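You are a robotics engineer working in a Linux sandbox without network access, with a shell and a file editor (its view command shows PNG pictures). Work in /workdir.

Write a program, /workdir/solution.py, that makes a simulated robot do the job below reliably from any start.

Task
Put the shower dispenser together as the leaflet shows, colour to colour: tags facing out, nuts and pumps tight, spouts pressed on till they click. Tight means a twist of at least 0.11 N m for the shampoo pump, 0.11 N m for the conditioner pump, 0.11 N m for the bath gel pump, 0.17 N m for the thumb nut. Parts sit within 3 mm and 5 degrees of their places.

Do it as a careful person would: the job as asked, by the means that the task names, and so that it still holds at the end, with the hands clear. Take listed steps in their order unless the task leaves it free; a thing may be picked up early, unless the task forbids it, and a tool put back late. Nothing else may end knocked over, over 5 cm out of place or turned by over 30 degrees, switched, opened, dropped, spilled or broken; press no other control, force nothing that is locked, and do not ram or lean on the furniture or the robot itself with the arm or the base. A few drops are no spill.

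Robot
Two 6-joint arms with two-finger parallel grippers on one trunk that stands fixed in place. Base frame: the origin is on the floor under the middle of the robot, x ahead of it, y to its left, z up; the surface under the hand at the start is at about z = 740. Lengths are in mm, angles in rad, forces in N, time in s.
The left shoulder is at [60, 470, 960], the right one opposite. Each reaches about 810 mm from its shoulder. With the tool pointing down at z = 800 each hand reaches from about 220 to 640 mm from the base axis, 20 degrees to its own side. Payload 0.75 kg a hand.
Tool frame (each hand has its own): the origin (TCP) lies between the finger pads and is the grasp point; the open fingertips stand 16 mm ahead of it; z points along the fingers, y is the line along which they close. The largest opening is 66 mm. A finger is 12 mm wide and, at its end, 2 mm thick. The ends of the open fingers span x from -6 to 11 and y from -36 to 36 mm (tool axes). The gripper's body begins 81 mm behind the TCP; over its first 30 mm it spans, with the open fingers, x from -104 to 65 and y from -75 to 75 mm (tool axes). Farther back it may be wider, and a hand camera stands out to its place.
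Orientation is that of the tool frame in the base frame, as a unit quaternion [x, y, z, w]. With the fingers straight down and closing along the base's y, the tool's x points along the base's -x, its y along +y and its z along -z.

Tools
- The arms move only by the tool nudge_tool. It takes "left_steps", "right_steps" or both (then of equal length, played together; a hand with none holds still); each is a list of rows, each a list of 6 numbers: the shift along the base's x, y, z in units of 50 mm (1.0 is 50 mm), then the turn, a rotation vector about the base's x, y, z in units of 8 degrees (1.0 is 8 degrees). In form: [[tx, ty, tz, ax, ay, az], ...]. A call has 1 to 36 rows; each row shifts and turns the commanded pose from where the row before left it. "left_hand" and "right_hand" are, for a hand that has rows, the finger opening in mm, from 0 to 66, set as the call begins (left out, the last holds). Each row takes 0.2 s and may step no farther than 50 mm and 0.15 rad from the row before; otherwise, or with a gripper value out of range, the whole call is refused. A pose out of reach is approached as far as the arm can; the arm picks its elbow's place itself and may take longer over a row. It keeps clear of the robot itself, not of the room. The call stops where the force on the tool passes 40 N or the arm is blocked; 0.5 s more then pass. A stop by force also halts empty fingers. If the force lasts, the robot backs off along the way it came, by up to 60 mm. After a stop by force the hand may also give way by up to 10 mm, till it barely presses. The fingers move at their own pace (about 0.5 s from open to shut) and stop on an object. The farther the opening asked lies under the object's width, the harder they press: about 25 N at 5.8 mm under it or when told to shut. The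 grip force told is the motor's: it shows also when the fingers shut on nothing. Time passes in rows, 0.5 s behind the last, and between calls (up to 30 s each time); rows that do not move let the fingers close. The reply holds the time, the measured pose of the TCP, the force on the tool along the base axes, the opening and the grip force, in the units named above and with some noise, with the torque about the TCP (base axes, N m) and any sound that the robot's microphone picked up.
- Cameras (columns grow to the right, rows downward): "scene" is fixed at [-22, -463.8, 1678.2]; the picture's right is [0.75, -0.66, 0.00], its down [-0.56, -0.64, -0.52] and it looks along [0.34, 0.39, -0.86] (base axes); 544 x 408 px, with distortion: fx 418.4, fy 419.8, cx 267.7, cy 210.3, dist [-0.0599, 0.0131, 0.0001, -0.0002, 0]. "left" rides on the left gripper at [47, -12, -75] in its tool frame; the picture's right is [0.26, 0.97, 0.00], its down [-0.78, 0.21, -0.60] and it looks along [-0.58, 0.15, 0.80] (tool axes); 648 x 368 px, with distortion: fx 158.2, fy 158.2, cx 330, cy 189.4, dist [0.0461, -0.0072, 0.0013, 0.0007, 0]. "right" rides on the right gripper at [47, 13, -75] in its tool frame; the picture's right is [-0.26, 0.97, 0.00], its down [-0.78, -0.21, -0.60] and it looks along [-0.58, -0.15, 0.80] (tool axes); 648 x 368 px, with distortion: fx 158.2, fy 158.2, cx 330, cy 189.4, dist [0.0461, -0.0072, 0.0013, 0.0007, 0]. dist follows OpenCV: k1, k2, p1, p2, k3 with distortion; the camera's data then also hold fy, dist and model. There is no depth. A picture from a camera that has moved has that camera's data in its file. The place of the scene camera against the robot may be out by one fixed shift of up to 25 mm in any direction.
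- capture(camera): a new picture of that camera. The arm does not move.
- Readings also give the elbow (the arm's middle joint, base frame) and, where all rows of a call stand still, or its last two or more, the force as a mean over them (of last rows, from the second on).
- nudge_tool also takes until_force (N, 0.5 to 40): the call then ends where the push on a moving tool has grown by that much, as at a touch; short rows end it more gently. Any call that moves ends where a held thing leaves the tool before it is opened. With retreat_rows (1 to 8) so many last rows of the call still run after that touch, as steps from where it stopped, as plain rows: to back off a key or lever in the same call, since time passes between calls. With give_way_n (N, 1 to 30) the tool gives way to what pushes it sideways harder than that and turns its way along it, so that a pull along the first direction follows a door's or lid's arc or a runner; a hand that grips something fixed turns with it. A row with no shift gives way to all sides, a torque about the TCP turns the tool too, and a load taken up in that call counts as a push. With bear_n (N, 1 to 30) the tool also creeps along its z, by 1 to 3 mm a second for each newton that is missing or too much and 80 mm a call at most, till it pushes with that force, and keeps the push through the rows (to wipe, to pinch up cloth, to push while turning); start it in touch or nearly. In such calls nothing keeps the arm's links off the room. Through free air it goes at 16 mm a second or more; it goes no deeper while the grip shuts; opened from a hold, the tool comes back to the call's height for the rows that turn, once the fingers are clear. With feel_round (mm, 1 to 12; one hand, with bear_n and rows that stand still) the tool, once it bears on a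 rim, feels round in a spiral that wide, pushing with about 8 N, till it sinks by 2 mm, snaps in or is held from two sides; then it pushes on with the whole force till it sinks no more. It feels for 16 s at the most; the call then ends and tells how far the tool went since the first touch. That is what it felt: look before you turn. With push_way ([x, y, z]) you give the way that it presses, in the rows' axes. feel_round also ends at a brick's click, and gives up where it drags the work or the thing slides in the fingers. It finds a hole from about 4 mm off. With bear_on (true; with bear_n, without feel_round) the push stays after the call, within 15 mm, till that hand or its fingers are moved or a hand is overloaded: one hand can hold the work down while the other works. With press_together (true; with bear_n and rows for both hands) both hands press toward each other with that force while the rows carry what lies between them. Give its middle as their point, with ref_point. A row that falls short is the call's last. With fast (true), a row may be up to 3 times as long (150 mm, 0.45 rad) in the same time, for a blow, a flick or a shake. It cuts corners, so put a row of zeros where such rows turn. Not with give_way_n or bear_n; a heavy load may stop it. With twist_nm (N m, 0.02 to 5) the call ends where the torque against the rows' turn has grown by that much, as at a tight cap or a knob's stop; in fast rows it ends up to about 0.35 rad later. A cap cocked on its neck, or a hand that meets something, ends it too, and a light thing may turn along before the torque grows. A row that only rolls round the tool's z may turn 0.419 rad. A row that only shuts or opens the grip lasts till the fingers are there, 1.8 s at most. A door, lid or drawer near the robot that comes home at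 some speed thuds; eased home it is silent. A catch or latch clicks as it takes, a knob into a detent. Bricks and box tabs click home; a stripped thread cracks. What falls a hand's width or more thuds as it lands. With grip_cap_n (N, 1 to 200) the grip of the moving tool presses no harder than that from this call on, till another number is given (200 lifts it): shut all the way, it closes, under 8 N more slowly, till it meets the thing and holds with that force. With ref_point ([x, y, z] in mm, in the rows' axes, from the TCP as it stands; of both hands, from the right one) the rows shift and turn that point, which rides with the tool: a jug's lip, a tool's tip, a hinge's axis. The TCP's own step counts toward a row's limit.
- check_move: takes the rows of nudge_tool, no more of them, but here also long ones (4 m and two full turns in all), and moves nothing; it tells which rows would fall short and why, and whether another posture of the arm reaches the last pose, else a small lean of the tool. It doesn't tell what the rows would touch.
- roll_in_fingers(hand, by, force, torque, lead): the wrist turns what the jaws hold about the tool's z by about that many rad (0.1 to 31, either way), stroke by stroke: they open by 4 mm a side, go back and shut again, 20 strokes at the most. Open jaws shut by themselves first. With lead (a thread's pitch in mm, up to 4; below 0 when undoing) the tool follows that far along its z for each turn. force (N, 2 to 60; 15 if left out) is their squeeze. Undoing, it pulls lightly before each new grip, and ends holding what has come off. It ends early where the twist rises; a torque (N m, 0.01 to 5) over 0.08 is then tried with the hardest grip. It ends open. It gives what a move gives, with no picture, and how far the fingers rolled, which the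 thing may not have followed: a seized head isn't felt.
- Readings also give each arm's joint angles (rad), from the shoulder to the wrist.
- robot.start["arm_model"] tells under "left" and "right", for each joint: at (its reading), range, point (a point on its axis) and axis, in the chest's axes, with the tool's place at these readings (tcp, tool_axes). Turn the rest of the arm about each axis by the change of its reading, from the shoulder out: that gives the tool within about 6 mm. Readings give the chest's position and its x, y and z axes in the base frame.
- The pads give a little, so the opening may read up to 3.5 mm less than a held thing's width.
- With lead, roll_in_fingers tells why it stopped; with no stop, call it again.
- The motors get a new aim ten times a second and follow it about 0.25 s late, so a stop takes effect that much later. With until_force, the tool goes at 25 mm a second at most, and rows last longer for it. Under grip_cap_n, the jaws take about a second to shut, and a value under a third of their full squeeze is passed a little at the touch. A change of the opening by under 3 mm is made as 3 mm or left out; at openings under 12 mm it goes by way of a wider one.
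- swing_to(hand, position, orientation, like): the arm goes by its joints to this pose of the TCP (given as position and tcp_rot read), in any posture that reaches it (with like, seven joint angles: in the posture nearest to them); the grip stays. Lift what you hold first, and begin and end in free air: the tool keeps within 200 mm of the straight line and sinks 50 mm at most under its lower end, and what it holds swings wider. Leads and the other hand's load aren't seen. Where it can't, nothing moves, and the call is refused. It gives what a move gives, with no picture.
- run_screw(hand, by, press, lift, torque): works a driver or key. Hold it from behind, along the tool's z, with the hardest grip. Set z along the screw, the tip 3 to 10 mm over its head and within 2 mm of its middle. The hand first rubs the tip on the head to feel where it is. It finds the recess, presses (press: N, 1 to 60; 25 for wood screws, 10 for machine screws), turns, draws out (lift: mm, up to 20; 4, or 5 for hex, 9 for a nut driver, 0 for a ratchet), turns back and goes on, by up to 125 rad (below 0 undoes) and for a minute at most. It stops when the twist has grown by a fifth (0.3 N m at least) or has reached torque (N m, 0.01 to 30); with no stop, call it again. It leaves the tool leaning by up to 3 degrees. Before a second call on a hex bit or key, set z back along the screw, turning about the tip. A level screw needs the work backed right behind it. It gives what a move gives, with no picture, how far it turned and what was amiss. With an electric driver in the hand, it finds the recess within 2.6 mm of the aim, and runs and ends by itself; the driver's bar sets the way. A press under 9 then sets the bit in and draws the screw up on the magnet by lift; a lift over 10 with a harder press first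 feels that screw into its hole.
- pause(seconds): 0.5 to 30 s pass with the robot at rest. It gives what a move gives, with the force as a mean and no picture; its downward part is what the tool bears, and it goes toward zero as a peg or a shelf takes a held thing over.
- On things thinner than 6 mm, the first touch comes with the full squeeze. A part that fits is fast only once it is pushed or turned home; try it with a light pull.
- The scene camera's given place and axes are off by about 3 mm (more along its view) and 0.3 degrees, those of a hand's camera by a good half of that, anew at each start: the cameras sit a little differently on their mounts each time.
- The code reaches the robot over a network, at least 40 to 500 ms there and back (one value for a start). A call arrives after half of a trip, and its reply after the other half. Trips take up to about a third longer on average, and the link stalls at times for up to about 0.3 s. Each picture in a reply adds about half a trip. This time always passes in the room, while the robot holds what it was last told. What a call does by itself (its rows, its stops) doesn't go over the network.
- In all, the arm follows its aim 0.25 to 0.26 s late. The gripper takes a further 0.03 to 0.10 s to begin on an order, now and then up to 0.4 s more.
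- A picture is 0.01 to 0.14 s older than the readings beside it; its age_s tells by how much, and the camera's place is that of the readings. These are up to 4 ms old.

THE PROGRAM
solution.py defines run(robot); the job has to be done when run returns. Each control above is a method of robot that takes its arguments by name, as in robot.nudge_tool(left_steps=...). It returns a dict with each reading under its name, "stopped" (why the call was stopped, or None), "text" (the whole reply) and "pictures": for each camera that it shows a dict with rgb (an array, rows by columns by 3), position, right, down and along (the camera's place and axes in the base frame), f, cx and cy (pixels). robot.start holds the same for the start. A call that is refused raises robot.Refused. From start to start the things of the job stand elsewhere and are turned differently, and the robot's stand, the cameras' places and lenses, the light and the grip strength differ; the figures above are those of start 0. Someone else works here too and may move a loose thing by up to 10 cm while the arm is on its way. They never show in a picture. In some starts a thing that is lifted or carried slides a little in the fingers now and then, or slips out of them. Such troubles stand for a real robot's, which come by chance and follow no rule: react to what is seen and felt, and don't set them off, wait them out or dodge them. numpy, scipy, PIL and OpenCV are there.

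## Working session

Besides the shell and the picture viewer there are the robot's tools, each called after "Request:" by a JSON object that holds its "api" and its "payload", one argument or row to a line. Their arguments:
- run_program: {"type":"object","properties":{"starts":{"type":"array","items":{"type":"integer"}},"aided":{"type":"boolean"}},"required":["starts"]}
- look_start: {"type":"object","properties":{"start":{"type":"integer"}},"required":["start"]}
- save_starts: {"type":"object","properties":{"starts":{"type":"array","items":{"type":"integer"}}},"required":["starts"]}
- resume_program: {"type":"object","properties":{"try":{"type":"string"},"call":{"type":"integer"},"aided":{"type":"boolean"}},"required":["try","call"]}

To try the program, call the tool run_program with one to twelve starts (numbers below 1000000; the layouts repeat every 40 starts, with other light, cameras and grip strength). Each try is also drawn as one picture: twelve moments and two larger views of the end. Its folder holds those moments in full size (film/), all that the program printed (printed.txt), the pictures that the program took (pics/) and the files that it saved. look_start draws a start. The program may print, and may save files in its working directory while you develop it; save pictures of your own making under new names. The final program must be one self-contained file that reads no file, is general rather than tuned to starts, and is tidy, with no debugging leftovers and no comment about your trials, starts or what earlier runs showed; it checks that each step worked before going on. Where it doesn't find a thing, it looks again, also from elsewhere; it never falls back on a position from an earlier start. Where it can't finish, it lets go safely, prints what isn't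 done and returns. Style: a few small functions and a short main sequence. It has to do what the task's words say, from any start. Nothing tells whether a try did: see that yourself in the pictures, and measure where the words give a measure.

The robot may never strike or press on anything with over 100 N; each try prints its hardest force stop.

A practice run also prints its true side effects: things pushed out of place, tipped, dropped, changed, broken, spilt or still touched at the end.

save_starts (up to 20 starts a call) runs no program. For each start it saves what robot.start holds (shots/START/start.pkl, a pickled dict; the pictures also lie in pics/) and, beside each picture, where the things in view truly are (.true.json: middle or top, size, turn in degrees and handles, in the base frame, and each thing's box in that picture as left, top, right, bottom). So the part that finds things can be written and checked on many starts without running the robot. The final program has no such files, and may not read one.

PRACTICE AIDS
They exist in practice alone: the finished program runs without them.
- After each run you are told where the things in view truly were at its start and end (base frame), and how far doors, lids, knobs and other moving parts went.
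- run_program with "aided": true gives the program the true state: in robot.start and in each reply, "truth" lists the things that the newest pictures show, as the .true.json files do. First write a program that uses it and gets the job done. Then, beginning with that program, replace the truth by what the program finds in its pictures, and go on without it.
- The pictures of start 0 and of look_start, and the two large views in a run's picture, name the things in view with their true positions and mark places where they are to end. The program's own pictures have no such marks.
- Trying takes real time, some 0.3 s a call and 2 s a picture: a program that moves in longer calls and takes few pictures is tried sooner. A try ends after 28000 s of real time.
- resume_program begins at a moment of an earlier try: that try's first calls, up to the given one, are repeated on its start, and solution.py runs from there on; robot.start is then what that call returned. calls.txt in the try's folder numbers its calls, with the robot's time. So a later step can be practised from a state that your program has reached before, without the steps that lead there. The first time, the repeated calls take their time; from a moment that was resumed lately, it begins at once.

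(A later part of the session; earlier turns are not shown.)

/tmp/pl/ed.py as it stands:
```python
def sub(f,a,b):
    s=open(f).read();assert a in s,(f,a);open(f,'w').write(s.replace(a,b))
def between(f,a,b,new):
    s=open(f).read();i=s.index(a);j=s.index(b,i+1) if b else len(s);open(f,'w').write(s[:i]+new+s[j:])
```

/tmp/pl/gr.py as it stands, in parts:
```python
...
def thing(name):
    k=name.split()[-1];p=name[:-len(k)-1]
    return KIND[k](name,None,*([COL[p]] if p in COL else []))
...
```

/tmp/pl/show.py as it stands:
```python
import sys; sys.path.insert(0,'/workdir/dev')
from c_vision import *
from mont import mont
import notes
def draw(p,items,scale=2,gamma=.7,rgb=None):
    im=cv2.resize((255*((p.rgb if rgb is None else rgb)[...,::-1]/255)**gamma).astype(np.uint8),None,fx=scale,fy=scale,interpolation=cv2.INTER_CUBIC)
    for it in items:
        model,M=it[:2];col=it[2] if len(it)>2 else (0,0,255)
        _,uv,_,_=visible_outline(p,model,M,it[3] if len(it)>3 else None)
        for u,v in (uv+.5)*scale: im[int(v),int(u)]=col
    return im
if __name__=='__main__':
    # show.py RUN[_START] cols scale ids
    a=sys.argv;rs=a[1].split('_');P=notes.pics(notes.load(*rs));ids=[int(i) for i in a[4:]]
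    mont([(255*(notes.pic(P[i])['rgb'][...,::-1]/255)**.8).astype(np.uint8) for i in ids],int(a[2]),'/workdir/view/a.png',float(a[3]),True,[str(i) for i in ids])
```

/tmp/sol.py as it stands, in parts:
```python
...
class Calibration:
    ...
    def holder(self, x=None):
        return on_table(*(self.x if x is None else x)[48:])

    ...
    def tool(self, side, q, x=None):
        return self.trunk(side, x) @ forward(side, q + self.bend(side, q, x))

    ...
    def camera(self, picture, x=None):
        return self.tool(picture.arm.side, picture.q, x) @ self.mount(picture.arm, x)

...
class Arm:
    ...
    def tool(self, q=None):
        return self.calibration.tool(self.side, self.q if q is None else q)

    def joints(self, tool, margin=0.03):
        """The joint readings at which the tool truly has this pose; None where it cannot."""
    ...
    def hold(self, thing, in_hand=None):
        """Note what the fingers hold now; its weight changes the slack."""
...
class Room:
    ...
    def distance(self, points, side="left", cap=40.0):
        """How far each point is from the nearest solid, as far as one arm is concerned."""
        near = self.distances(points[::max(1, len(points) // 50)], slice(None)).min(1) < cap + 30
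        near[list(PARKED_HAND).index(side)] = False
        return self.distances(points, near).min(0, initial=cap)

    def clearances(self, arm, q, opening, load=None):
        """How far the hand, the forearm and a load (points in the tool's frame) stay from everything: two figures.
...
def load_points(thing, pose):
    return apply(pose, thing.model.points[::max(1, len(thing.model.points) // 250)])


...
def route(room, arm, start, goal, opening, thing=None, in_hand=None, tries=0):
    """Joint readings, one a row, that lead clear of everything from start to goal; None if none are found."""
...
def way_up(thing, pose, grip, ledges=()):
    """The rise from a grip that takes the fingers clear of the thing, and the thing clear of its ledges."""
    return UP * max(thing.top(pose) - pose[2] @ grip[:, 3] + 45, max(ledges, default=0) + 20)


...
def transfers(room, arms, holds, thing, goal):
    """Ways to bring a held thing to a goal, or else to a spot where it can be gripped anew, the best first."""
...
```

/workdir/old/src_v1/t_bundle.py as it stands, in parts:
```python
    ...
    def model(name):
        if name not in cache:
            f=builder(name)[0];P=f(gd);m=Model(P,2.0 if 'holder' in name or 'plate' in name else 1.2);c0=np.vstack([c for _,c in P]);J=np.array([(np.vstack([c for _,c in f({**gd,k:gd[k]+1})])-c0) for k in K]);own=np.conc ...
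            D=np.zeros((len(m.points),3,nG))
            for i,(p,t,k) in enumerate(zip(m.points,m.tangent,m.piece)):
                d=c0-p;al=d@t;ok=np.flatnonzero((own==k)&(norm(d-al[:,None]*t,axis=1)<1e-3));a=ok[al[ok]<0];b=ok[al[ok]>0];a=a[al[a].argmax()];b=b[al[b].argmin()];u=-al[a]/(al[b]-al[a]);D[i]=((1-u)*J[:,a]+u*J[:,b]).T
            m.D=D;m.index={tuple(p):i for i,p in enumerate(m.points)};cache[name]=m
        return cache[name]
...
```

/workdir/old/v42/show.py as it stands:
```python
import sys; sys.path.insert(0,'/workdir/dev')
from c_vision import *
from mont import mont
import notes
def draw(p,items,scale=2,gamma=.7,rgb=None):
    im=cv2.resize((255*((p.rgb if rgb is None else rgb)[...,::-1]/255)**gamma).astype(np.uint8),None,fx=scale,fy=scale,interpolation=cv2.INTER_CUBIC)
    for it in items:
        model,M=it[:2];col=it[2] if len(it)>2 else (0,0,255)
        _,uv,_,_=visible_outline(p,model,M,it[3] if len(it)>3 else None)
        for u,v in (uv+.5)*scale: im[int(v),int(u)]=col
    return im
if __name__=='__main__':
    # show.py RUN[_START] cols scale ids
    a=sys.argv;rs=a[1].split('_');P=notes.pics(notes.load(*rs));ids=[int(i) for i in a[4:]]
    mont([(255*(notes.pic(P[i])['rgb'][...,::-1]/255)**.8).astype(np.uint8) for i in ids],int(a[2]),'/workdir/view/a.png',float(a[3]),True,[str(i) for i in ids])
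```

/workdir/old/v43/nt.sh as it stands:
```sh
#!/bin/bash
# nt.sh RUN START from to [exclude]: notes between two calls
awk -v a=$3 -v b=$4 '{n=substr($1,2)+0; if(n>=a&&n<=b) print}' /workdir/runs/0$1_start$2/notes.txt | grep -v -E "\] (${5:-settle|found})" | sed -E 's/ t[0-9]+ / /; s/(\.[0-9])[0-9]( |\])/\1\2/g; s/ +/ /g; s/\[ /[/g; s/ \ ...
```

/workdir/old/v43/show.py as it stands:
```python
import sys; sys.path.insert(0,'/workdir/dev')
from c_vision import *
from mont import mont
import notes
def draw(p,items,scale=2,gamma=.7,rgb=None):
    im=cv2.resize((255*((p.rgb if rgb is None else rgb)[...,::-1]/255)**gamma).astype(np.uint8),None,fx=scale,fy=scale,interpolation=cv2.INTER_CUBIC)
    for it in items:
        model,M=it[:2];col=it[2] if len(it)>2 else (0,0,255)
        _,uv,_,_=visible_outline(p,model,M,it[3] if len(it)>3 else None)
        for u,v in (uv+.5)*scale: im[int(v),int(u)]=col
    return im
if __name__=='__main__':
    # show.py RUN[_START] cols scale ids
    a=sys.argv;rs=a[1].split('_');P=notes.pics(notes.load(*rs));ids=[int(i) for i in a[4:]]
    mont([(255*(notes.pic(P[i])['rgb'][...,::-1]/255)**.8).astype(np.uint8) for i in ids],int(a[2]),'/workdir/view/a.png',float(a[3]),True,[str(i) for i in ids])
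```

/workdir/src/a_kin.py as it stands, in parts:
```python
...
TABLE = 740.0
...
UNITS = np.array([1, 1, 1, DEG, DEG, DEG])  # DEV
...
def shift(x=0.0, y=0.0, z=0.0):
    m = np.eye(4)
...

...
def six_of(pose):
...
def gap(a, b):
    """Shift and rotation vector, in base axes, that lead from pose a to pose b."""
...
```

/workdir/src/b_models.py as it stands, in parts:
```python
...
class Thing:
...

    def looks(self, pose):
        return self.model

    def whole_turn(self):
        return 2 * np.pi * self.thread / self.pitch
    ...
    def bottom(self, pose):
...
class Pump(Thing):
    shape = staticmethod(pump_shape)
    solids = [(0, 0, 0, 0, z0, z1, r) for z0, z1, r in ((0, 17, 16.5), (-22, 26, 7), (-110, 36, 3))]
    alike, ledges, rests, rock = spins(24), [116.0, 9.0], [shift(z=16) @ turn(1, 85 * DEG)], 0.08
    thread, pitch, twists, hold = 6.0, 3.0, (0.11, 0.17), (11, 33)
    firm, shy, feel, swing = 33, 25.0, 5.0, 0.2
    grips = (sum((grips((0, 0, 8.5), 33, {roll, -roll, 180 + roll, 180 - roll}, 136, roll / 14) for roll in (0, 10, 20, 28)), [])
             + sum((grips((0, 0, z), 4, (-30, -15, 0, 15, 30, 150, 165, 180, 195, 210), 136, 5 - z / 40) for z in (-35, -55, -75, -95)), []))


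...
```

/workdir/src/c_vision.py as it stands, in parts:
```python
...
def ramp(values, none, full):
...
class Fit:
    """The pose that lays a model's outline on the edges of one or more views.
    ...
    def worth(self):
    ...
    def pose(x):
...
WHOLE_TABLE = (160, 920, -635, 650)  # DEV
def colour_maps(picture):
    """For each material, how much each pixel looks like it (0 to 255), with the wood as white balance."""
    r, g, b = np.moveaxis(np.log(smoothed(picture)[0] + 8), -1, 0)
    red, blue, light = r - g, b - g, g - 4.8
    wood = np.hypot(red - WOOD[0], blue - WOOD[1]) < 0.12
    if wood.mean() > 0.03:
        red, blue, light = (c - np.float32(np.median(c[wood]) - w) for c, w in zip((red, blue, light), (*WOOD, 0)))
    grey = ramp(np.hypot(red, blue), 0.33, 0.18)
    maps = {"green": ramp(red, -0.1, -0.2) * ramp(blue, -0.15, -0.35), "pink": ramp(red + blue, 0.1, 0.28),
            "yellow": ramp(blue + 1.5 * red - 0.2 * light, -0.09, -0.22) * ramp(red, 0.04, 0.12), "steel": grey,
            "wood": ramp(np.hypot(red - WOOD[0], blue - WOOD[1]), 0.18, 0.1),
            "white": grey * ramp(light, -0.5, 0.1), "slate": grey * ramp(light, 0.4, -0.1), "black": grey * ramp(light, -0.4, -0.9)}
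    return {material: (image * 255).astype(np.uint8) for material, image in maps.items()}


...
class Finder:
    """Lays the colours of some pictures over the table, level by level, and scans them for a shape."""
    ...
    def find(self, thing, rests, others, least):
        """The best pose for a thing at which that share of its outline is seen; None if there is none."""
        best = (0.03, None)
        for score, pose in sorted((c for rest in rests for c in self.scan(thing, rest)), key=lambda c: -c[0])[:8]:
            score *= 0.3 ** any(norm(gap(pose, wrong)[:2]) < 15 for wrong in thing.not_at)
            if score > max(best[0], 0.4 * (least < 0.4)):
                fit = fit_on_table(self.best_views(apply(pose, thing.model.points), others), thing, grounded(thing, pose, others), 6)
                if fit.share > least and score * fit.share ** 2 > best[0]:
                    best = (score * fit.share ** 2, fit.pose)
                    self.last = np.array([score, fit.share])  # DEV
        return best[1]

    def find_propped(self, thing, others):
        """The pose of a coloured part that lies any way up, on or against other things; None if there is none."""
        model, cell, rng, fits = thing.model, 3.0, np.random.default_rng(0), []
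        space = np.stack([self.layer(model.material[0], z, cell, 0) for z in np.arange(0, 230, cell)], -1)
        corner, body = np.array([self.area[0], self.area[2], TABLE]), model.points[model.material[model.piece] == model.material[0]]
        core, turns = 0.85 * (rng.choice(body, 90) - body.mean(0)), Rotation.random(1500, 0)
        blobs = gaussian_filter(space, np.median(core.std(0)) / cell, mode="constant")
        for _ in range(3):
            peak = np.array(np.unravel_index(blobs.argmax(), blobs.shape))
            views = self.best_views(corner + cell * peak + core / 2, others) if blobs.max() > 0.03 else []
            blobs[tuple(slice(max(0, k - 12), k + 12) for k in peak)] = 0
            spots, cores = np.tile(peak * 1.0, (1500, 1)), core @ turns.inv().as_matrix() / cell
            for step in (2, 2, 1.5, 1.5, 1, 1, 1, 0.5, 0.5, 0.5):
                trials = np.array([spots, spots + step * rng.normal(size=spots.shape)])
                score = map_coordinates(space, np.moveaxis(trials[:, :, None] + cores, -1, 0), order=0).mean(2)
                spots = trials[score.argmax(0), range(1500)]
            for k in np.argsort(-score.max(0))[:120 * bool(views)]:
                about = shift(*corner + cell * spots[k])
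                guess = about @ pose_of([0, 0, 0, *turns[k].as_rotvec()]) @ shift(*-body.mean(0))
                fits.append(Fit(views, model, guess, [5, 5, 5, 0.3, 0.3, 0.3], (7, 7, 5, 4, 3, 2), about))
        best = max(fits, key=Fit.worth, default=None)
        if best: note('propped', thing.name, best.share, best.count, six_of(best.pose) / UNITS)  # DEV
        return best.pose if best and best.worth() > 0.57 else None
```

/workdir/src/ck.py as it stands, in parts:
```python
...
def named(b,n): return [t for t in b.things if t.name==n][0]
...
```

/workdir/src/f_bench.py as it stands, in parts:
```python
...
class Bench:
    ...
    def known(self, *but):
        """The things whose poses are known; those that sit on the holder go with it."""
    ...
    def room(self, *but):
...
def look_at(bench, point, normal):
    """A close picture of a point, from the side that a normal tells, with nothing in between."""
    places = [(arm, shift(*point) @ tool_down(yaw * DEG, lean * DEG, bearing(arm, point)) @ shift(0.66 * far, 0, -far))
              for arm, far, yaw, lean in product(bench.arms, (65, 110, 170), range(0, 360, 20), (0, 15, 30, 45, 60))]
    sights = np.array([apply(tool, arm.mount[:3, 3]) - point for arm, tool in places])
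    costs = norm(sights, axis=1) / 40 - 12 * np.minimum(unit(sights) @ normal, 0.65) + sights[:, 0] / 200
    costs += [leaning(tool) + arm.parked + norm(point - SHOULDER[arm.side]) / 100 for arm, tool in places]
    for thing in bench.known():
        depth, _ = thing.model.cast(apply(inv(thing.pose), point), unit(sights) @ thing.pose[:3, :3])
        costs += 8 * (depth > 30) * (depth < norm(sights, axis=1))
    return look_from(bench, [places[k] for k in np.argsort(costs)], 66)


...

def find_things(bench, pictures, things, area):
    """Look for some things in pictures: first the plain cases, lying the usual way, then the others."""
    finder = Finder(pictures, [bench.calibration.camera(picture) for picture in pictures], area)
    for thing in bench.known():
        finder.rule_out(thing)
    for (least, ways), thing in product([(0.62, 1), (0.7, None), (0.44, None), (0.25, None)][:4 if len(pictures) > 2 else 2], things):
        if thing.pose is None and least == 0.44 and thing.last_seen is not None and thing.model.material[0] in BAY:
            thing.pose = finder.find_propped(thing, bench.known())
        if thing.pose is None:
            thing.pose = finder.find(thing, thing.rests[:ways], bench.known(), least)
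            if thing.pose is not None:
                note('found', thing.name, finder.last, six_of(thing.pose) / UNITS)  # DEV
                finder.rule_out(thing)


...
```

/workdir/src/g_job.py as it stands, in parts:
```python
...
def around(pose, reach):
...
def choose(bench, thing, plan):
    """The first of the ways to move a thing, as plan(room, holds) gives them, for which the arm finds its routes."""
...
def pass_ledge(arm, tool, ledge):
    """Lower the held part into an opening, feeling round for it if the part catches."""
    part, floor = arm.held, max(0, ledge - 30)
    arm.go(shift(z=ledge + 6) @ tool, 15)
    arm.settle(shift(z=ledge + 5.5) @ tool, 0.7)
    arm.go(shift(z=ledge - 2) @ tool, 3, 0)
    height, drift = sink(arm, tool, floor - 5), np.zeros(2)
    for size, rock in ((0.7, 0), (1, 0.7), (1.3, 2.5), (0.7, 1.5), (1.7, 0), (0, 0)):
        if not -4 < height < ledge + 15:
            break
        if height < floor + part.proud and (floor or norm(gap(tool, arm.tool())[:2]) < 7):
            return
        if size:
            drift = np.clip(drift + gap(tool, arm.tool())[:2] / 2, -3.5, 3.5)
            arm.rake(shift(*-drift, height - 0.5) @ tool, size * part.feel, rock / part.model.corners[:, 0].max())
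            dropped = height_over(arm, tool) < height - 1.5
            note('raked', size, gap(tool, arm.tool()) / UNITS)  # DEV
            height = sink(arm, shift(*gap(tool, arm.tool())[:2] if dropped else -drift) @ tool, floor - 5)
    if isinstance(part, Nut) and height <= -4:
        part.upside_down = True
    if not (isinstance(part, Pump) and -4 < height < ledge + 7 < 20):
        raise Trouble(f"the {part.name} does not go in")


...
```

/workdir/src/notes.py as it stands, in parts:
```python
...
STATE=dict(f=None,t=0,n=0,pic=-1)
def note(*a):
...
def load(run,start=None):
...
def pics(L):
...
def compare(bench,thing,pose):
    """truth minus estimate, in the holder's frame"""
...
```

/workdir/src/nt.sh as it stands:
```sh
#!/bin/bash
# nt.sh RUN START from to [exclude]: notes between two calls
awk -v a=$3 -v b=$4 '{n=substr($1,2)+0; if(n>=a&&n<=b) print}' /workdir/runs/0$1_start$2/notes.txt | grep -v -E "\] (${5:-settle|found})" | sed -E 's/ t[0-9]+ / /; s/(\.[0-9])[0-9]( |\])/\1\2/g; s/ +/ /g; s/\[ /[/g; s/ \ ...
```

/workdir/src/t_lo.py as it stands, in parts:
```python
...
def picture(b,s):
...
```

View /workdir/view/a.png

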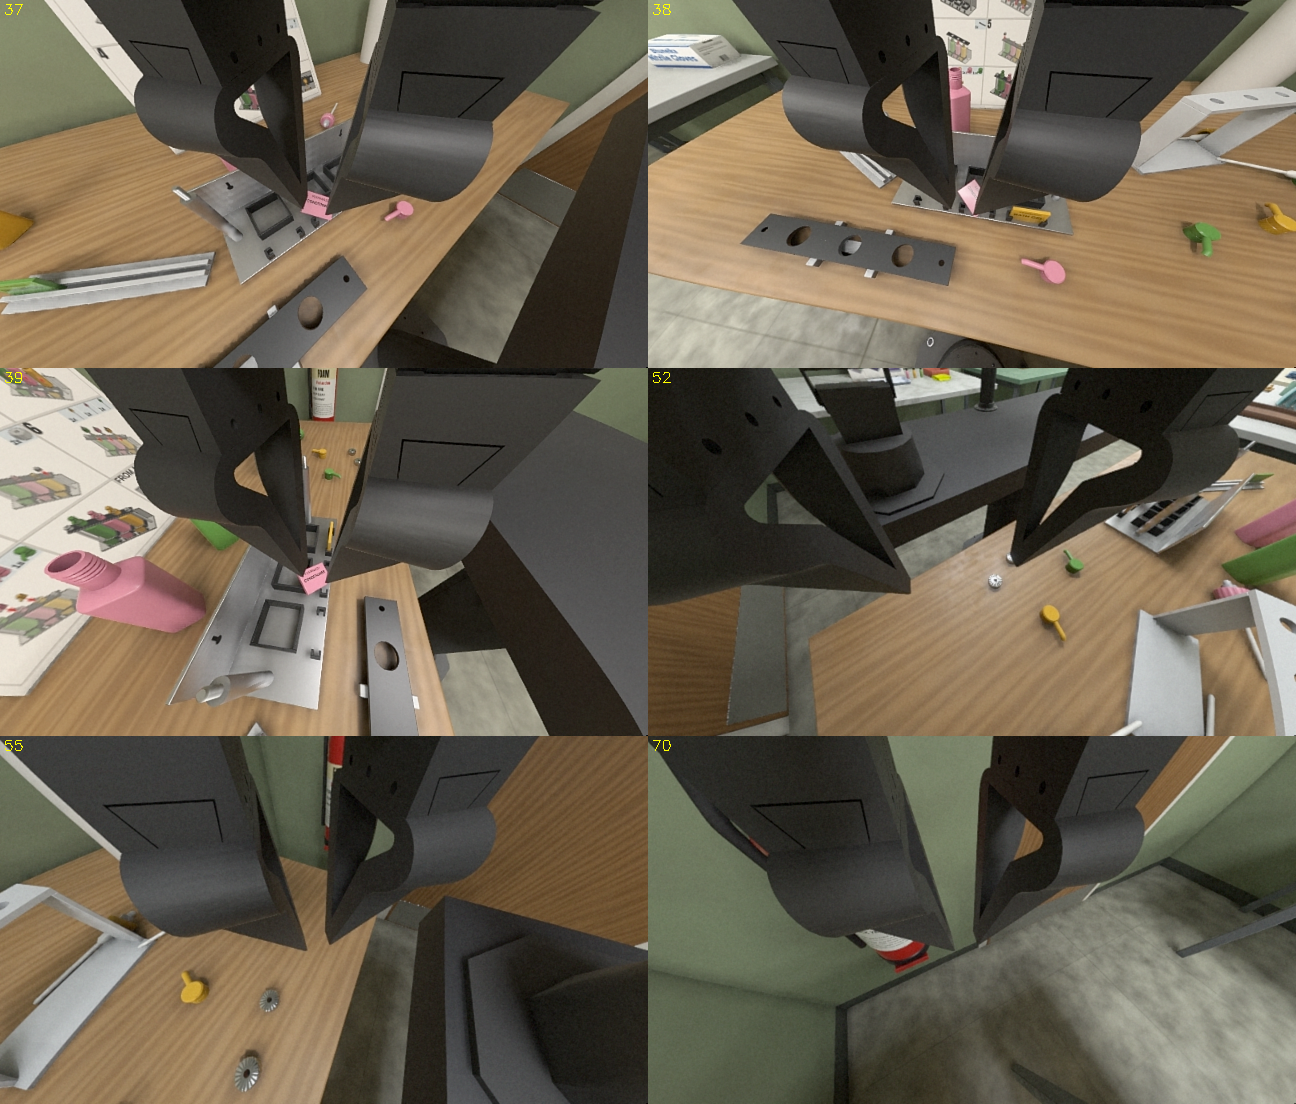

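```bash
cd /workdir/src; cat > e.py <<'E'
from ed import *
sub('c_vision.py','"pink": ramp(red + blue, 0.1, 0.28),','"pink": ramp(red + blue, 0.1, 0.28) * ramp(red, 1.5, 1.15),')
sub('c_vision.py','"""The pose of a coloured part that lies any way up, on or against other things; None if there is none."""','"""The likely poses of a coloured part that lies any way up, on or against other things, the best first."""')
between('c_vision.py','        best = max(fits, key=Fit.worth, default=None)\n        if best: note',None,'''        for best in sorted(fits, key=Fit.worth)[-1:]: note('propped', thing.name, best.share, best.count, six_of(best.pose) / UNITS)  # DEV
        return [fit.pose for fit in sorted(fits, key=Fit.worth)[::-1] if fit.worth() > 0.45 + 0.12 * thing.missed_at(fit.pose)]
''')
sub('c_vision.py','0.3 ** any(norm(gap(pose, wrong)[:2]) < 15 for wrong in thing.not_at)','0.3 ** thing.missed_at(pose)')
sub('b_models.py','''    def looks(self, pose):
        return self.model

''','''    def missed_at(self, pose):
        return any(norm((pose - wrong)[:2] @ np.r_[self.model.centre, 1]) < 15 for wrong in self.not_at)

    def looks(self, pose):
        return self.model

''')
between('f_bench.py','def find_things','    for thing in bench.known():\n        finder.rule_out','''def borne(bench, thing, pose):
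    """Whether the table or something on it would bear a thing at a pose."""
    lowered = shift(z=-6) @ pose
    return abs(thing.bottom(pose) - TABLE) < 7 or thing.bottom(pose) > TABLE and bench.room().distance(load_points(thing, lowered)).min() < 15


def find_things(bench, pictures, things, area):
    """Look for some things in pictures: first the plain cases, lying the usual way, then the others."""
    area = np.clip(area, (100, 150, -680, -630), (900, 950, 630, 680))
    finder = Finder(pictures, [bench.calibration.camera(picture) for picture in pictures], area)
''')
sub('f_bench.py','''    lowered = shift(z=-6) @ pose
    return abs(thing.bottom(pose) - TABLE) < 7 or thing.bottom(pose) > TABLE and bench.room().distance(load_points(thing, lowered)).min() < 15
''','''    height = thing.bottom(pose) - TABLE
    return abs(height) < 7 or height > 0 and bench.room().distance(load_points(thing, shift(z=-12) @ pose)).min() < 10
''')
sub('f_bench.py','thing.pose = finder.find_propped(thing, bench.known())','thing.pose = next((pose for pose in finder.find_propped(thing, bench.known()) if borne(bench, thing, pose)), None)')
sub('b_models.py','[116.0, 9.0]','[116.0, 33.0, 9.0]')
sub('g_job.py','part, floor = arm.held, max(0, ledge - 30)','part, floor = arm.held, 0.74 * ledge * (ledge > 30)')
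E
python3 e.py; cat > t_hu.py <<'E'
from t_lo import *
for s,n in((273,25),(276,170),(276,183),(240,255)):
    L=notes.load(58,s)
    for l in L[n-1:n+2]:
        sd=[k[:-6] for k in l['kw'] if k.endswith('steps')]
        if sd: sd=sd[0];r=l['r'];print(s,l['n'],len(l['kw'][sd+'_steps']),np.round(l['kw'][sd+'_steps'][-2],1),r['time'],r[sd+'_position'],r[sd+'_wrist_force'],[k for k in r if not k.startswith(('left_','right_','chest'))])
b,H=pickle.load(open('/workdir/runs/058_start277/tk_118.pkl','rb'));notes.STATE['H']=H;P=notes.pics(notes.load(58,277));t=named(b,'conditioner tag');a=b.arms[0]
t.last_seen=a.tool()@a.in_hand;a.hold(None)
for ids,area in(([37,38,39],around(t.last_seen,170)),(range(40,52),WHOLE_TABLE)):
    t.pose=None;find_things(b,[picture(b,P[i]) for i in ids],[t],area);print(None if t.pose is None else compare(b,t,t.pose))
    if t.pose is not None:
        G=b.calibration.holder()@t.place
        for f in t.flips:
            keep=t.pose;t.pose=t.pose@f
            try: put=choose(b,t,lambda room,holds:transfers(room,b.arms,holds,t,G))
            except Trouble as e: print(e)
            t.pose=keep
E
export OMP_NUM_THREADS=1; python3 t_hu.py
```

```text
273 25 9 [ 0.   0.   0.   0.1  0.3 -0.6] 58.6 [405.7, 54.0, 954.5] [-4.9, -9.9, -2.2] ['stopped', 'text', 'time', "right joints allow a turn about the tool's z of", 'truth']
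273 26 2 [-0.1 -0.1  0.4  0.1 -0.1  0. ] 59.7 [403.4, 51.1, 949.4] [6.4, 9.5, 0.4] ['stopped', 'text', 'time', "right joints allow a turn about the tool's z of", 'truth']
276 170 35 [ 0.  -0.  -0.8  0.  -0.   0. ] 278.4 [405.6, -13.0, 949.2] [2.2, -3.0, 0.3] ['stopped', 'text', 'time', "left joints allow a turn about the tool's z of", 'truth']
276 171 2 [ 0.   0.   0.3 -0.1 -0.1 -0. ] 279.4 [404.8, -13.1, 948.5] [-1.0, 1.8, -4.4] ['stopped', 'text', 'time', "left joints allow a turn about the tool's z of", 'truth']
276 182 3 [-0.   0.  -0.1  0.   0.   0. ] 291.5 [404.2, -11.4, 867.1] [0.1, -0.1, 6.3] ['stopped', 'text', 'time', "left joints allow a turn about the tool's z of", 'truth']
276 183 32 [-0.  -0.1  0.  -0.1 -0.  -0. ] 298.5 [404.4, -13.3, 862.4] [-3.6, 5.9, -0.1] ['stopped', 'text', 'time', "left joints allow a turn about the tool's z of", 'truth']
276 184 3 [-0.   0.  -0.1 -0.   0.  -0. ] 299.7 [404.9, -12.9, 860.8] [5.0, -6.6, -0.6] ['stopped', 'text', 'time', "left joints allow a turn about the tool's z of", 'truth']
240 255 24 [-0.   0.  -0.8 -0.   0.  -0. ] 463.8 [378.0, -13.8, 931.5] [3.3, -4.4, 1.0] ['stopped', 'text', 'time', "left joints allow a turn about the tool's z of", 'truth']
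propped conditioner tag 0.66 55 [385.25  54.2  768.51  99.21  97.74  84.63]
TRUE [-1.7  0.1  3.8] yaw 122 tilt 69
no hand can move the conditioner tag
chose conditioner tag left 5.81 5 [382.65  57.64 748.  ] 16.00 0
chose conditioner tag left 5.40 5 [382.65  57.64 748.  ] 16.00 0
no hand can move the conditioner tag
propped conditioner tag 0.60 152 [ 408.42   51.41  771.91   71.14 -119.03 -100.67]
TRUE [ 0.9  0.5 -1.8] yaw 1 tilt 69
chose conditioner tag left 16.38 50 [330.    18.25 748.5 ] 6.00 0
chose conditioner tag right 27.42 34 [ 330.   -156.75  748.5 ] 8.00 0
chose conditioner tag left 18.19 34 [330.    18.25 748.5 ] 0.00 0
chose conditioner tag right 23.31 50 [ 330.   -156.75  748.5 ] 6.00 0
```

```bash
cd /workdir/src; ./nt.sh 58 240 690 808 'settle|edges|learn|in hand|sink|raked' | cut -c1-150 | head -70; ./nt.sh 58 269 780 792 'settle|edges|learn|in hand|sink|raked' | cut -c1-150; grep -h "spout angle" ../runs/05[468]_start*/notes.txt | sed -E 's/.*angle (\S+) .*yaw (\S+).*/\1:\2/' | sort -n | tr '\n' ' '
```

```text
[690 p118] locate shampoo spout 0.9 105 [1.8 -0.2 0.6 -0.0 -0.0 -0.3] TRUE [3.5 1.1 -2.1] yaw 2 tilt 0
[697 p118] grasp 24 22.7 33.2 [-0.4 -0.3 -0.2 0.3 -0.1 -0.0]
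[699 p119] TROUBLE the right arm finds no clear way 
[700 p119] chose shampoo spout right 6.4 24.2 [285.7 -130.7 746.5] 6.0 0
[703 p119] set down [-0.4 -0.9 0.2 -0.2 0.2 -0.1]
[705 p119] chose shampoo spout right 2.6 24 [312.0 19.6 898.] 8.0 0
[707 p120] locate shampoo spout 0.4 25 [24. -27.3 11.5 35.5 93.3 -77.7] TRUE [31.1 1.9 1.5] yaw 24 tilt 0
[711 p122] found shampoo spout [0.8 0.8] [333.3 -204.6 740.1 -0.0 -0.0 43.6]
[711 p122] chose shampoo spout right 2.8 24 [312.0 19.6 898.] 0.0 0
[713 p123] locate shampoo spout 0.8 88 [0.0 0.0 0.8 -0.0 0.0 -0.1] TRUE [1.3 1.6 -1.1] yaw 0 tilt 0
[718 p123] grasp 24 22.4 33.2 [-0.3 0.7 0.2 -0.0 -0.2 0.0]
[720 p124] TROUBLE the right arm finds no clear way 
[721 p124] chose shampoo spout right 6.4 23.9 [285.7 -130.7 746.5] 4.3 0
[724 p124] set down [0.5 0.6 0.4 -0.1 0.3 0.1]
[726 p124] chose shampoo spout right 2.6 24 [312.0 19.6 898.] 8.0 0
[728 p125] locate shampoo spout 0.8 83 [-0.1 -0.1 -0.7 -0.0 -0.0 -0.3] TRUE [1.5 -0.2 0.3] yaw 0 tilt 0
[733 p125] grasp 24 22.2 33.0 [0.0 -0.4 0.1 0.1 0.0 -0.0]
[737 p127] hover TRUE [-0.3 -0.8 1.6] yaw -2 tilt 0
[748 p128] passed 0.4 TRUE [-0.7 -0.1 2.2] yaw -1 tilt 2
[748 p128] yaw -0.3 TRUE [-0.7 -0.1 2.2] yaw -1 tilt 2
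[749 p128] press 9 [-1.0 0.7 0.3 -0.1 0.0 0.1] [2.0, 3.1, 15.8] snap
[752 p128] placed TRUE [-0.1 -0.4 0.] yaw -1 tilt 0
[754 p129] spout angle -4.2 TRUE [-0.1 -0.4 0.] yaw -1 tilt 0
[760 p129] grasp 24 22.2 33.1 [0.1 0.2 0.6 -0.1 -0.0 -0.3]
[765 p130] spout angle 0.0 TRUE [0.4 -1.3 0.] yaw 2 tilt 0
[765 p130] ===== conditioner spout real 2069
[765 p130] chose conditioner spout right 3.7 24 [374.2 -22.3 898.] 24.0 0
[768 p131] locate conditioner spout 0.7 76 [2.9 -0.2 -0.1 -0.0 0. -0.3] TRUE [2.8 3. -1.3] yaw 1 tilt 0
[773 p131] grasp 24 22.7 33.0 [-0.0 -1.3 -0.2 0.4 -0.1 -0.5]
[778 p133] hover TRUE [0.2 -1. 3.6] yaw 3 tilt 1
[788 p134] passed 1.8 TRUE [1.6 0.4 5.4] yaw 3 tilt 10
[788 p134] yaw 1.7 TRUE [1.6 0.4 5.4] yaw 3 tilt 10
[790 p135] yaw -0.1 TRUE [1.6 -0. 5.3] yaw 3 tilt 10
[791 p135] press 9 [-0.3 -0.5 -0.8 0.1 0.1 -0.0] [5.0, 10.8, 13.0] 
[792 p135] press 13 [-1.7 -1.0 -1.0 -0.5 0.4 -0.1] [1.8, 3.0, 11.0] 
[793 p135] press 17 [-2.3 -1.6 -0.9 -0.4 0.4 0.2] [10.1, 17.4, 10.2] 
[794 p135] press 22 [-1.9 -1.2 -1.3 -0.3 0.5 0.0] [0.8, 2.1, 16.4] 
[795 p135] press 28 [-3.0 -1.9 -1.8 -0.6 0.7 -0.1] [6.8, 10.4, 13.1] snap
[798 p135] placed TRUE [0. 0.8 0.] yaw 3 tilt 0
[800 p136] spout angle 1.7 TRUE [0. 0.8 0.] yaw 3 tilt 0
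[800 p136] ===== holder real 2179
[802 p137] lean shampoo tag [5. 19. 8.] TRUE [0.9 -1.3 0.] yaw 1 tilt 0
[804 p138] lean conditioner tag [25. 70. 34.] TRUE [0.3 -0.6 0.] yaw 1 tilt 0
[806 p139] lean bath gel tag [42. 86. 22.] TRUE [-1. 0.9 0.] yaw 0 tilt 0
[785 p126] grasp 24 22.4 32.8 [0.9 0.8 1.0 -0.3 0.1 -0.3]
[787 p127] TROUBLE the right arm finds no clear way 
[788 p127] chose conditioner spout right 6.8 23.9 [295. -13.0 746.5] 2.8 0
[791 p127] set down [-1.0 -2.2 -3.7 -0.6 0.4 -0.0]
-5.04:-4 -4.75:-3 -4.75:-5 -4.60:-1 -4.51:-3 -4.28:-1 -4.11:-2 -3.95:-3 -3.63:-2 -3.10:-2 -2.97:-2 -2.82:-1 -2.71:-2 -2.70:-2 -2.53:-3 -2.45:-1 -2.10:-3 -1.99:-3 -1.74:-1 -1.71:-2 -1.67:-1 -1.64:0 -1.57:-2 -1.54:-1 -1.37:0 -1.33:-1 -1.30:-1 -1.25:-1 -1.25:-2 -1.23:1 -1.22:0 -1.19:0 -1.18:0 -1.01:1 -0.97:-1 -0.91:0 -0.83:0 -0.82:-1 -0.81:-3 -0.79:-1 -0.70:0 -0.69:-1 -0.56:1 -0.54:0 -0.52:0 -0.51:1 -0.51:1 -0.49:-2 -0.41:-1 -0.37:1 -0.36:0 -0.35:0 -0.34:-2 -0.32:-1 -0.22:0 -0.21:0 -0.20:1 -0.18:-1 -0.18:1 -0.00:2 0.00:0 0.00:1 0.00:1 0.00:1 0.02:1 0.02:2 0.03:2 0.04:4 0.05:3 0.11:2 0.15:-2 0.24:2 0.26:0 0.26:1 0.26:2 0.27:1 0.29:0 0.37:0 0.43:3 0.45:1 0.48:1 0.49:1 0.55:1 0.60:0 0.62:0 0.65:1 0.85:1 0.87:-2 0.90:2 1.01:1 1.09:1 1.15:1 1.21:3 1.34:2 1.61:2 1.77:3 1.83:3 1.98:3 2.31:3 2.32:3 2.40:0 2.55:2 2.84:4 3.52:0 3.60:1 
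```

```bash
cd /workdir/src; grep -c "no clear way" ../runs/05[46]_start*/notes.txt | grep -v ":0"; cat > t_nc.py <<'E'
from t_lo import *
for s,n in((240,699),(240,720),(269,787)):
    b,H=pickle.load(open(f'/workdir/runs/058_start{s}/tk_{n}.pkl','rb'));a=b.arms[1];p=a.held;G=b.calibration.holder()@p.place
    T=shift(*way_up(p,G,inv(a.in_hand),p.ledges))@G@inv(a.in_hand);q=a.joints(T);room=b.room();load=load_points(p,a.in_hand)
    print(s,a.q,q,a.joints(T,-.2),a.opening,[x.parked for x in b.arms])
    if q is not None: print(room.clearances(a,a.q,a.opening,load),room.clearances(a,q,a.opening,load),bool(route(room,a,a.q,q,a.opening,p,a.in_hand)))
E
export OMP_NUM_THREADS=1; python3 t_nc.py; ./nt.sh 58 267 770 870 'settle|edges|learn' | cut -c1-130 | head -70
```

```text
../runs/054_start139/notes.txt:1
../runs/054_start198/notes.txt:1
../runs/056_start210/notes.txt:1
../runs/056_start226/notes.txt:1
240 [ 0.61  0.02  2.54 -0.04  0.52 -0.17] None None 22.7 [True, False]
240 [ 0.8   0.4   1.96 -0.03  0.75 -1.52] None [ 1.11  1.03  0.22 -0.02  1.93  0.15] 22.4 [True, False]
269 [ 0.36  0.38  1.98 -0.01  0.94 -0.28] None None 22.4 [True, False]
[776 p117] sink [1.1 -0.0 9.3 0.5 -0.5 0.0]
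[777 p117] raked 0.7 [0.4 -1.8 6.5 0.1 -0.0 0.4]
[778 p117] sink [0.6 0.4 6.6 0.6 -0.1 0.3]
[779 p117] raked 1 [4.3 -2.9 6.1 -0.0 -0.4 0.0]
[780 p117] sink [2.8 -2.5 6.5 0.2 -0.4 -0.1]
[781 p117] raked 1.3 [2.6 -2.9 8.0 -0.0 0.1 -5.1]
[783 p117] sink [-0.1 -2.2 5.8 0.1 -0.1 0.2]
[784 p117] raked 0.7 [-2.5 0.6 5.3 0.0 -0.5 -5.5]
[785 p117] sink [0.3 -1.2 6.3 0.2 -0.2 -0.0]
[786 p117] raked 1.7 [-3.5 1.1 5.1 0.1 -0.0 0.4]
[787 p117] sink [0.2 -2.6 5.4 0.0 -0.0 -0.0]
[787 p117] TROUBLE the shampoo spout does not go in 
[788 p117] chose shampoo spout right 6.7 23.9 [316.9 -140. 746.5] 0.2 0
[791 p117] set down [0.8 -0.8 -2.1 -0.0 -0.1 0.2]
[793 p117] chose shampoo spout right 3.0 24 [352.4 34.4 898.] 24.0 0
[795 p118] locate shampoo spout 0.9 94 [0.4 0.2 -0.4 0.0 0. -4.1] TRUE [-0.8 0.3 2.6] yaw -1 tilt 0
[799 p118] grasp 24 22.6 28.2 [-1.2 -0.9 -0.1 0. -0.2 -0.2]
[801 p119] in hand shampoo spout [-0.2 -0.0 0.0 -0.0 -0.1 0.2]
[804 p120] in hand shampoo spout [-0.6 0.1 1.6 -0.3 3.4 0.7]
[804 p120] hover TRUE [-0.5 0.7 2.7] yaw 0 tilt 1
[811 p120] sink [0.2 0.1 -0.9 0.2 -0.1 0.0]
[812 p121] in hand shampoo spout [0.1 -0.0 0.1 -0.0 -1.5 0.1]
[812 p121] passed 1.3 TRUE [-1. 0.3 1.5] yaw 0 tilt 1
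[812 p121] yaw 0.1 TRUE [-1. 0.3 1.5] yaw 0 tilt 1
[813 p121] press 9 [-0.8 -0.2 1.2 -0.2 -0.1 0.1] [1.0, 2.3, 14.8] 
[814 p121] press 13 [-1.8 -1.9 -1.4 -0.4 0.3 0.2] [3.0, 5.9, 17.2] snap
[817 p121] placed TRUE [-0.4 1. 0.] yaw 0 tilt 0
[819 p122] spout angle -0.3 TRUE [-0.4 1. 0.] yaw 0 tilt 0
[819 p122] ===== bath gel spout real 2858
[819 p122] chose bath gel spout right 4.3 24 [469.7 -59.1 898.] 8.0 0
[821 p123] locate bath gel spout 0.8 95 [0.5 -1.0 -0.6 -0.0 -0.0 -3.0] TRUE [-0.7 2. 0.] yaw 0 tilt 0
[827 p123] grasp 24 22.6 28.6 [-0.1 0.2 0.3 -0. -0. 0.0]
[829 p124] in hand bath gel spout [-0.2 -0.0 1.2 0.0 -0.4 0.2]
[831 p125] in hand bath gel spout [0.0 0.1 0.5 0.0 -1.0 0.1]
[831 p125] hover TRUE [-0.8 0.5 1.3] yaw 1 tilt 1
[840 p125] sink [0.2 0.4 -0.6 0.2 -0.2 -0.0]
[841 p126] in hand bath gel spout [-0.1 -0.0 0.0 -0.0 -2.0 -0.4]
[841 p126] passed 2.3 TRUE [-0.9 -0.7 2.1] yaw 1 tilt 1
[841 p126] yaw -0.3 TRUE [-0.9 -0.7 2.1] yaw 1 tilt 1
[842 p126] press 9 [0. 0.1 -0.4 -0.0 -0.2 0.0] [1.7, 1.9, 15.8] snap
[845 p126] placed TRUE [-0.5 0.2 0.] yaw 1 tilt 0
[847 p127] spout angle 0.2 TRUE [-0.5 0.2 0.] yaw 1 tilt 0
[847 p127] ===== conditioner spout real 2921
[847 p127] chose conditioner spout right 3.0 24 [411.2 -12.0 898.] 16.0 0
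[849 p128] locate conditioner spout 0.7 60 [1.0 1.4 -0.1 0.0 -0.0 3.0] TRUE [-1.9 0.2 -1.2] yaw -0 tilt 0
[856 p128] grasp 24 0.0 21.7 [0.1 -1.0 -0.2 0.0 0.0 0.0]
[856 p128] TROUBLE the fingers did not shut as they should 
[858 p128] chose conditioner spout right 3.0 24 [411.2 -12.0 898.] 16.0 0
[860 p129] locate conditioner spout 0.0 0 [0. 0. 0. 0. 0. 0.] TRUE [-77.8 35.2 -1.2] yaw -5 tilt 0
[864 p131] found conditioner spout [0.8 0.6] [342. -374.5 739.7 0.0 -0.0 -138.6]
[864 p131] chose conditioner spout right 3.4 24 [411.2 -12.0 898.] 8.0 0
[866 p132] locate conditioner spout 0.5 52 [-0.4 -0.8 -0.3 -0.0 -0.0 0.3] TRUE [-1.8 1.1 0.6] yaw 1 tilt 0
[870 p132] grasp 24 22.5 28.1 [-0.5 0.1 -0.0 -0.1 0.2 0.2]
```

```bash
cd /workdir/src; ./nt.sh 58 240 686 737 'settle|edges|learn|sink|raked' | grep -E "in hand|chose|hover" | cut -c1-150 ; ./nt.sh 58 269 700 812 'settle|edges|learn' | cut -c1-150 | grep -v -E "sink|raked|press"; ./nt.sh 58 267 750 776 'settle|edges|learn' | cut -c1-150;  python3 show.py 58_240 2 1 119 124 126 127
```

```text
[688 p117] chose shampoo spout right 4.5 24 [312.0 19.6 898.] 0.0 0
[699 p119] in hand shampoo spout [-1.1 0.1 1.7 0.0 -6.0 -1.0]
[700 p119] chose shampoo spout right 6.4 24.2 [285.7 -130.7 746.5] 6.0 0
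[705 p119] chose shampoo spout right 2.6 24 [312.0 19.6 898.] 8.0 0
[711 p122] chose shampoo spout right 2.8 24 [312.0 19.6 898.] 0.0 0
[720 p124] in hand shampoo spout [-0.1 0.0 0.2 0.0 -4.3 -0.2]
[721 p124] chose shampoo spout right 6.4 23.9 [285.7 -130.7 746.5] 4.3 0
[726 p124] chose shampoo spout right 2.6 24 [312.0 19.6 898.] 8.0 0
[735 p126] in hand shampoo spout [-1.0 -0.0 0.0 -0.1 -0.6 0.9]
[737 p127] in hand shampoo spout [-0.4 -0.4 1.7 0.5 -1.3 -3.3]
[737 p127] hover TRUE [-0.3 -0.8 1.6] yaw -2 tilt 0
[704 p116] STOPPED stopped in row 8 (right hand): the torque grew by the amount asked
[704 p116] stroke 0.2 True 31.9 [0.2 0.3 0.8 0.0 -0.4] [-0.22, 0.04, -0.0] 
[705 p116] screwed 2.0 TRUE [-0.6 0.3 0.] yaw 179 tilt 0
[706 p116] ===== shampoo spout real 1880
[706 p116] chose shampoo spout right 4.4 24 [458.3 52.9 898.] 32.0 0
[708 p117] locate shampoo spout 0.9 95 [1.8 -0.3 0.1 -0. -0.0 0.5] TRUE [-0.6 1. 0.5] yaw -1 tilt 0
[712 p117] grasp 24 22.7 33.4 [-0.4 -0.8 0.0 0.1 -0.1 -0.1]
[714 p118] in hand shampoo spout [-1.0 0.2 2.5 3.3 1.2 -5.4]
[716 p119] in hand shampoo spout [1.2 0.1 -0.4 0.5 9.6 -1.2]
[716 p119] hover TRUE [0.1 0.2 2.9] yaw -4 tilt 0
[734 p119] TROUBLE the shampoo spout does not go in 
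[735 p119] chose shampoo spout right 6.8 24.0 [295. -13.0 746.5] 21.1 0
[738 p119] set down [0.5 2.0 -2.6 0.8 -0.2 -0.0]
[740 p119] chose shampoo spout left 2.7 24 [458.4 53.0 898.] 16.0 0
[743 p120] locate shampoo spout 0.8 78 [-1.5 3.8 0.4 0.0 0.0 -4.4] TRUE [1.2 2.8 2.1] yaw -0 tilt 0
[748 p120] grasp 24 22.5 33.4 [-0.4 0. 0.2 0.0 -0.0 0.1]
[750 p121] in hand shampoo spout [1.6 -0.3 1.2 -0.2 -2.0 0.9]
[753 p122] in hand shampoo spout [-0.3 -0.1 0.2 -0.0 -0.3 0.1]
[753 p122] hover TRUE [-0.6 1.6 0.7] yaw 1 tilt 3
[768 p123] in hand shampoo spout [-2.0 0.3 2.2 0.8 -0.1 -2.6]
[768 p123] passed 0.5 TRUE [-1.9 2.7 3.9] yaw -2 tilt 2
[768 p123] yaw -3.0 TRUE [-1.9 2.7 3.9] yaw -2 tilt 2
[770 p124] in hand shampoo spout [-0.6 0.0 0.8 -0.1 -1.5 0.5]
[770 p124] yaw 0.3 TRUE [-1.9 3.1 4.7] yaw -1 tilt 2
[774 p124] placed TRUE [-1.1 1.4 0.] yaw -2 tilt 0
[776 p125] spout angle -3.6 TRUE [-1.1 1.4 0.] yaw -2 tilt 0
[776 p125] ===== conditioner spout real 2158
[776 p125] chose conditioner spout right 5.5 24 [443.4 -20.0 898.] 8.0 0
[779 p126] locate conditioner spout 0.5 52 [0.1 0.4 -0.0 -0.0 -0.0 0.2] TRUE [-0.2 1.3 0.1] yaw -1 tilt 0
[785 p126] grasp 24 22.4 32.8 [0.9 0.8 1.0 -0.3 0.1 -0.3]
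[787 p127] in hand conditioner spout [-0.5 0.1 3.3 0.2 5.1 -2.4]
[787 p127] TROUBLE the right arm finds no clear way 
[788 p127] chose conditioner spout right 6.8 23.9 [295. -13.0 746.5] 2.8 0
[791 p127] set down [-1.0 -2.2 -3.7 -0.6 0.4 -0.0]
[793 p127] chose conditioner spout right 3.3 24 [443.4 -20.0 898.] 16.0 0
[795 p128] locate conditioner spout 0.7 72 [0.9 0.0 0.0 0.0 0. -3.4] TRUE [0.7 0.9 3.8] yaw 0 tilt 0
[802 p128] grasp 24 23.1 32.2 [-1.1 -0.8 -1.5 0.0 -0.1 0.0]
[804 p129] in hand conditioner spout [-0.2 0.1 1.5 0.7 -2.9 -2.3]
[806 p130] in hand conditioner spout [-0.1 0.0 0.0 -0.0 -0.3 0.1]
[806 p130] hover TRUE [-0.7 1.5 0.9] yaw -2 tilt 4
[750 p113] STOPPED stopped in row 13 (right hand): the torque grew by the amount asked
[750 p113] stroke 1.5 True 30.8 [-1.7 -0.7 -1.4 -0.4 -0.0] [0.11, -0.14, -0.0] 
[756 p114] STOPPED stopped in row 7 (right hand): the torque grew by the amount asked
[756 p114] stroke 0.2 True 30.8 [0.0 -0.2 -0.6 0.2 -0.3] [0.07, -0.1, 0.0] 
[757 p114] screwed 2.0 TRUE [-0.2 -0. 0.] yaw 166 tilt 0
[758 p114] ===== shampoo spout real 2615
[758 p114] chose shampoo spout right 4.1 24 [352.8 34.5 898.] 8.0 0
[760 p115] locate shampoo spout 0.8 90 [0.4 0.7 -0.5 -0.0 -0.0 -1.6] TRUE [-0.3 -0.1 0.4] yaw 0 tilt 0
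[764 p115] grasp 24 22.5 28.5 [-0.3 1.6 0.3 -0.5 -0.2 0.0]
[766 p116] in hand shampoo spout [-1.1 0.2 2.0 -0.0 -2.9 -0.1]
[768 p117] in hand shampoo spout [-0.1 -0.0 1.1 -0.2 -4.8 -4.8]
[768 p117] hover TRUE [-1.8 -0.4 5.] yaw -4 tilt 2
[776 p117] sink [1.1 -0.0 9.3 0.5 -0.5 0.0]
```

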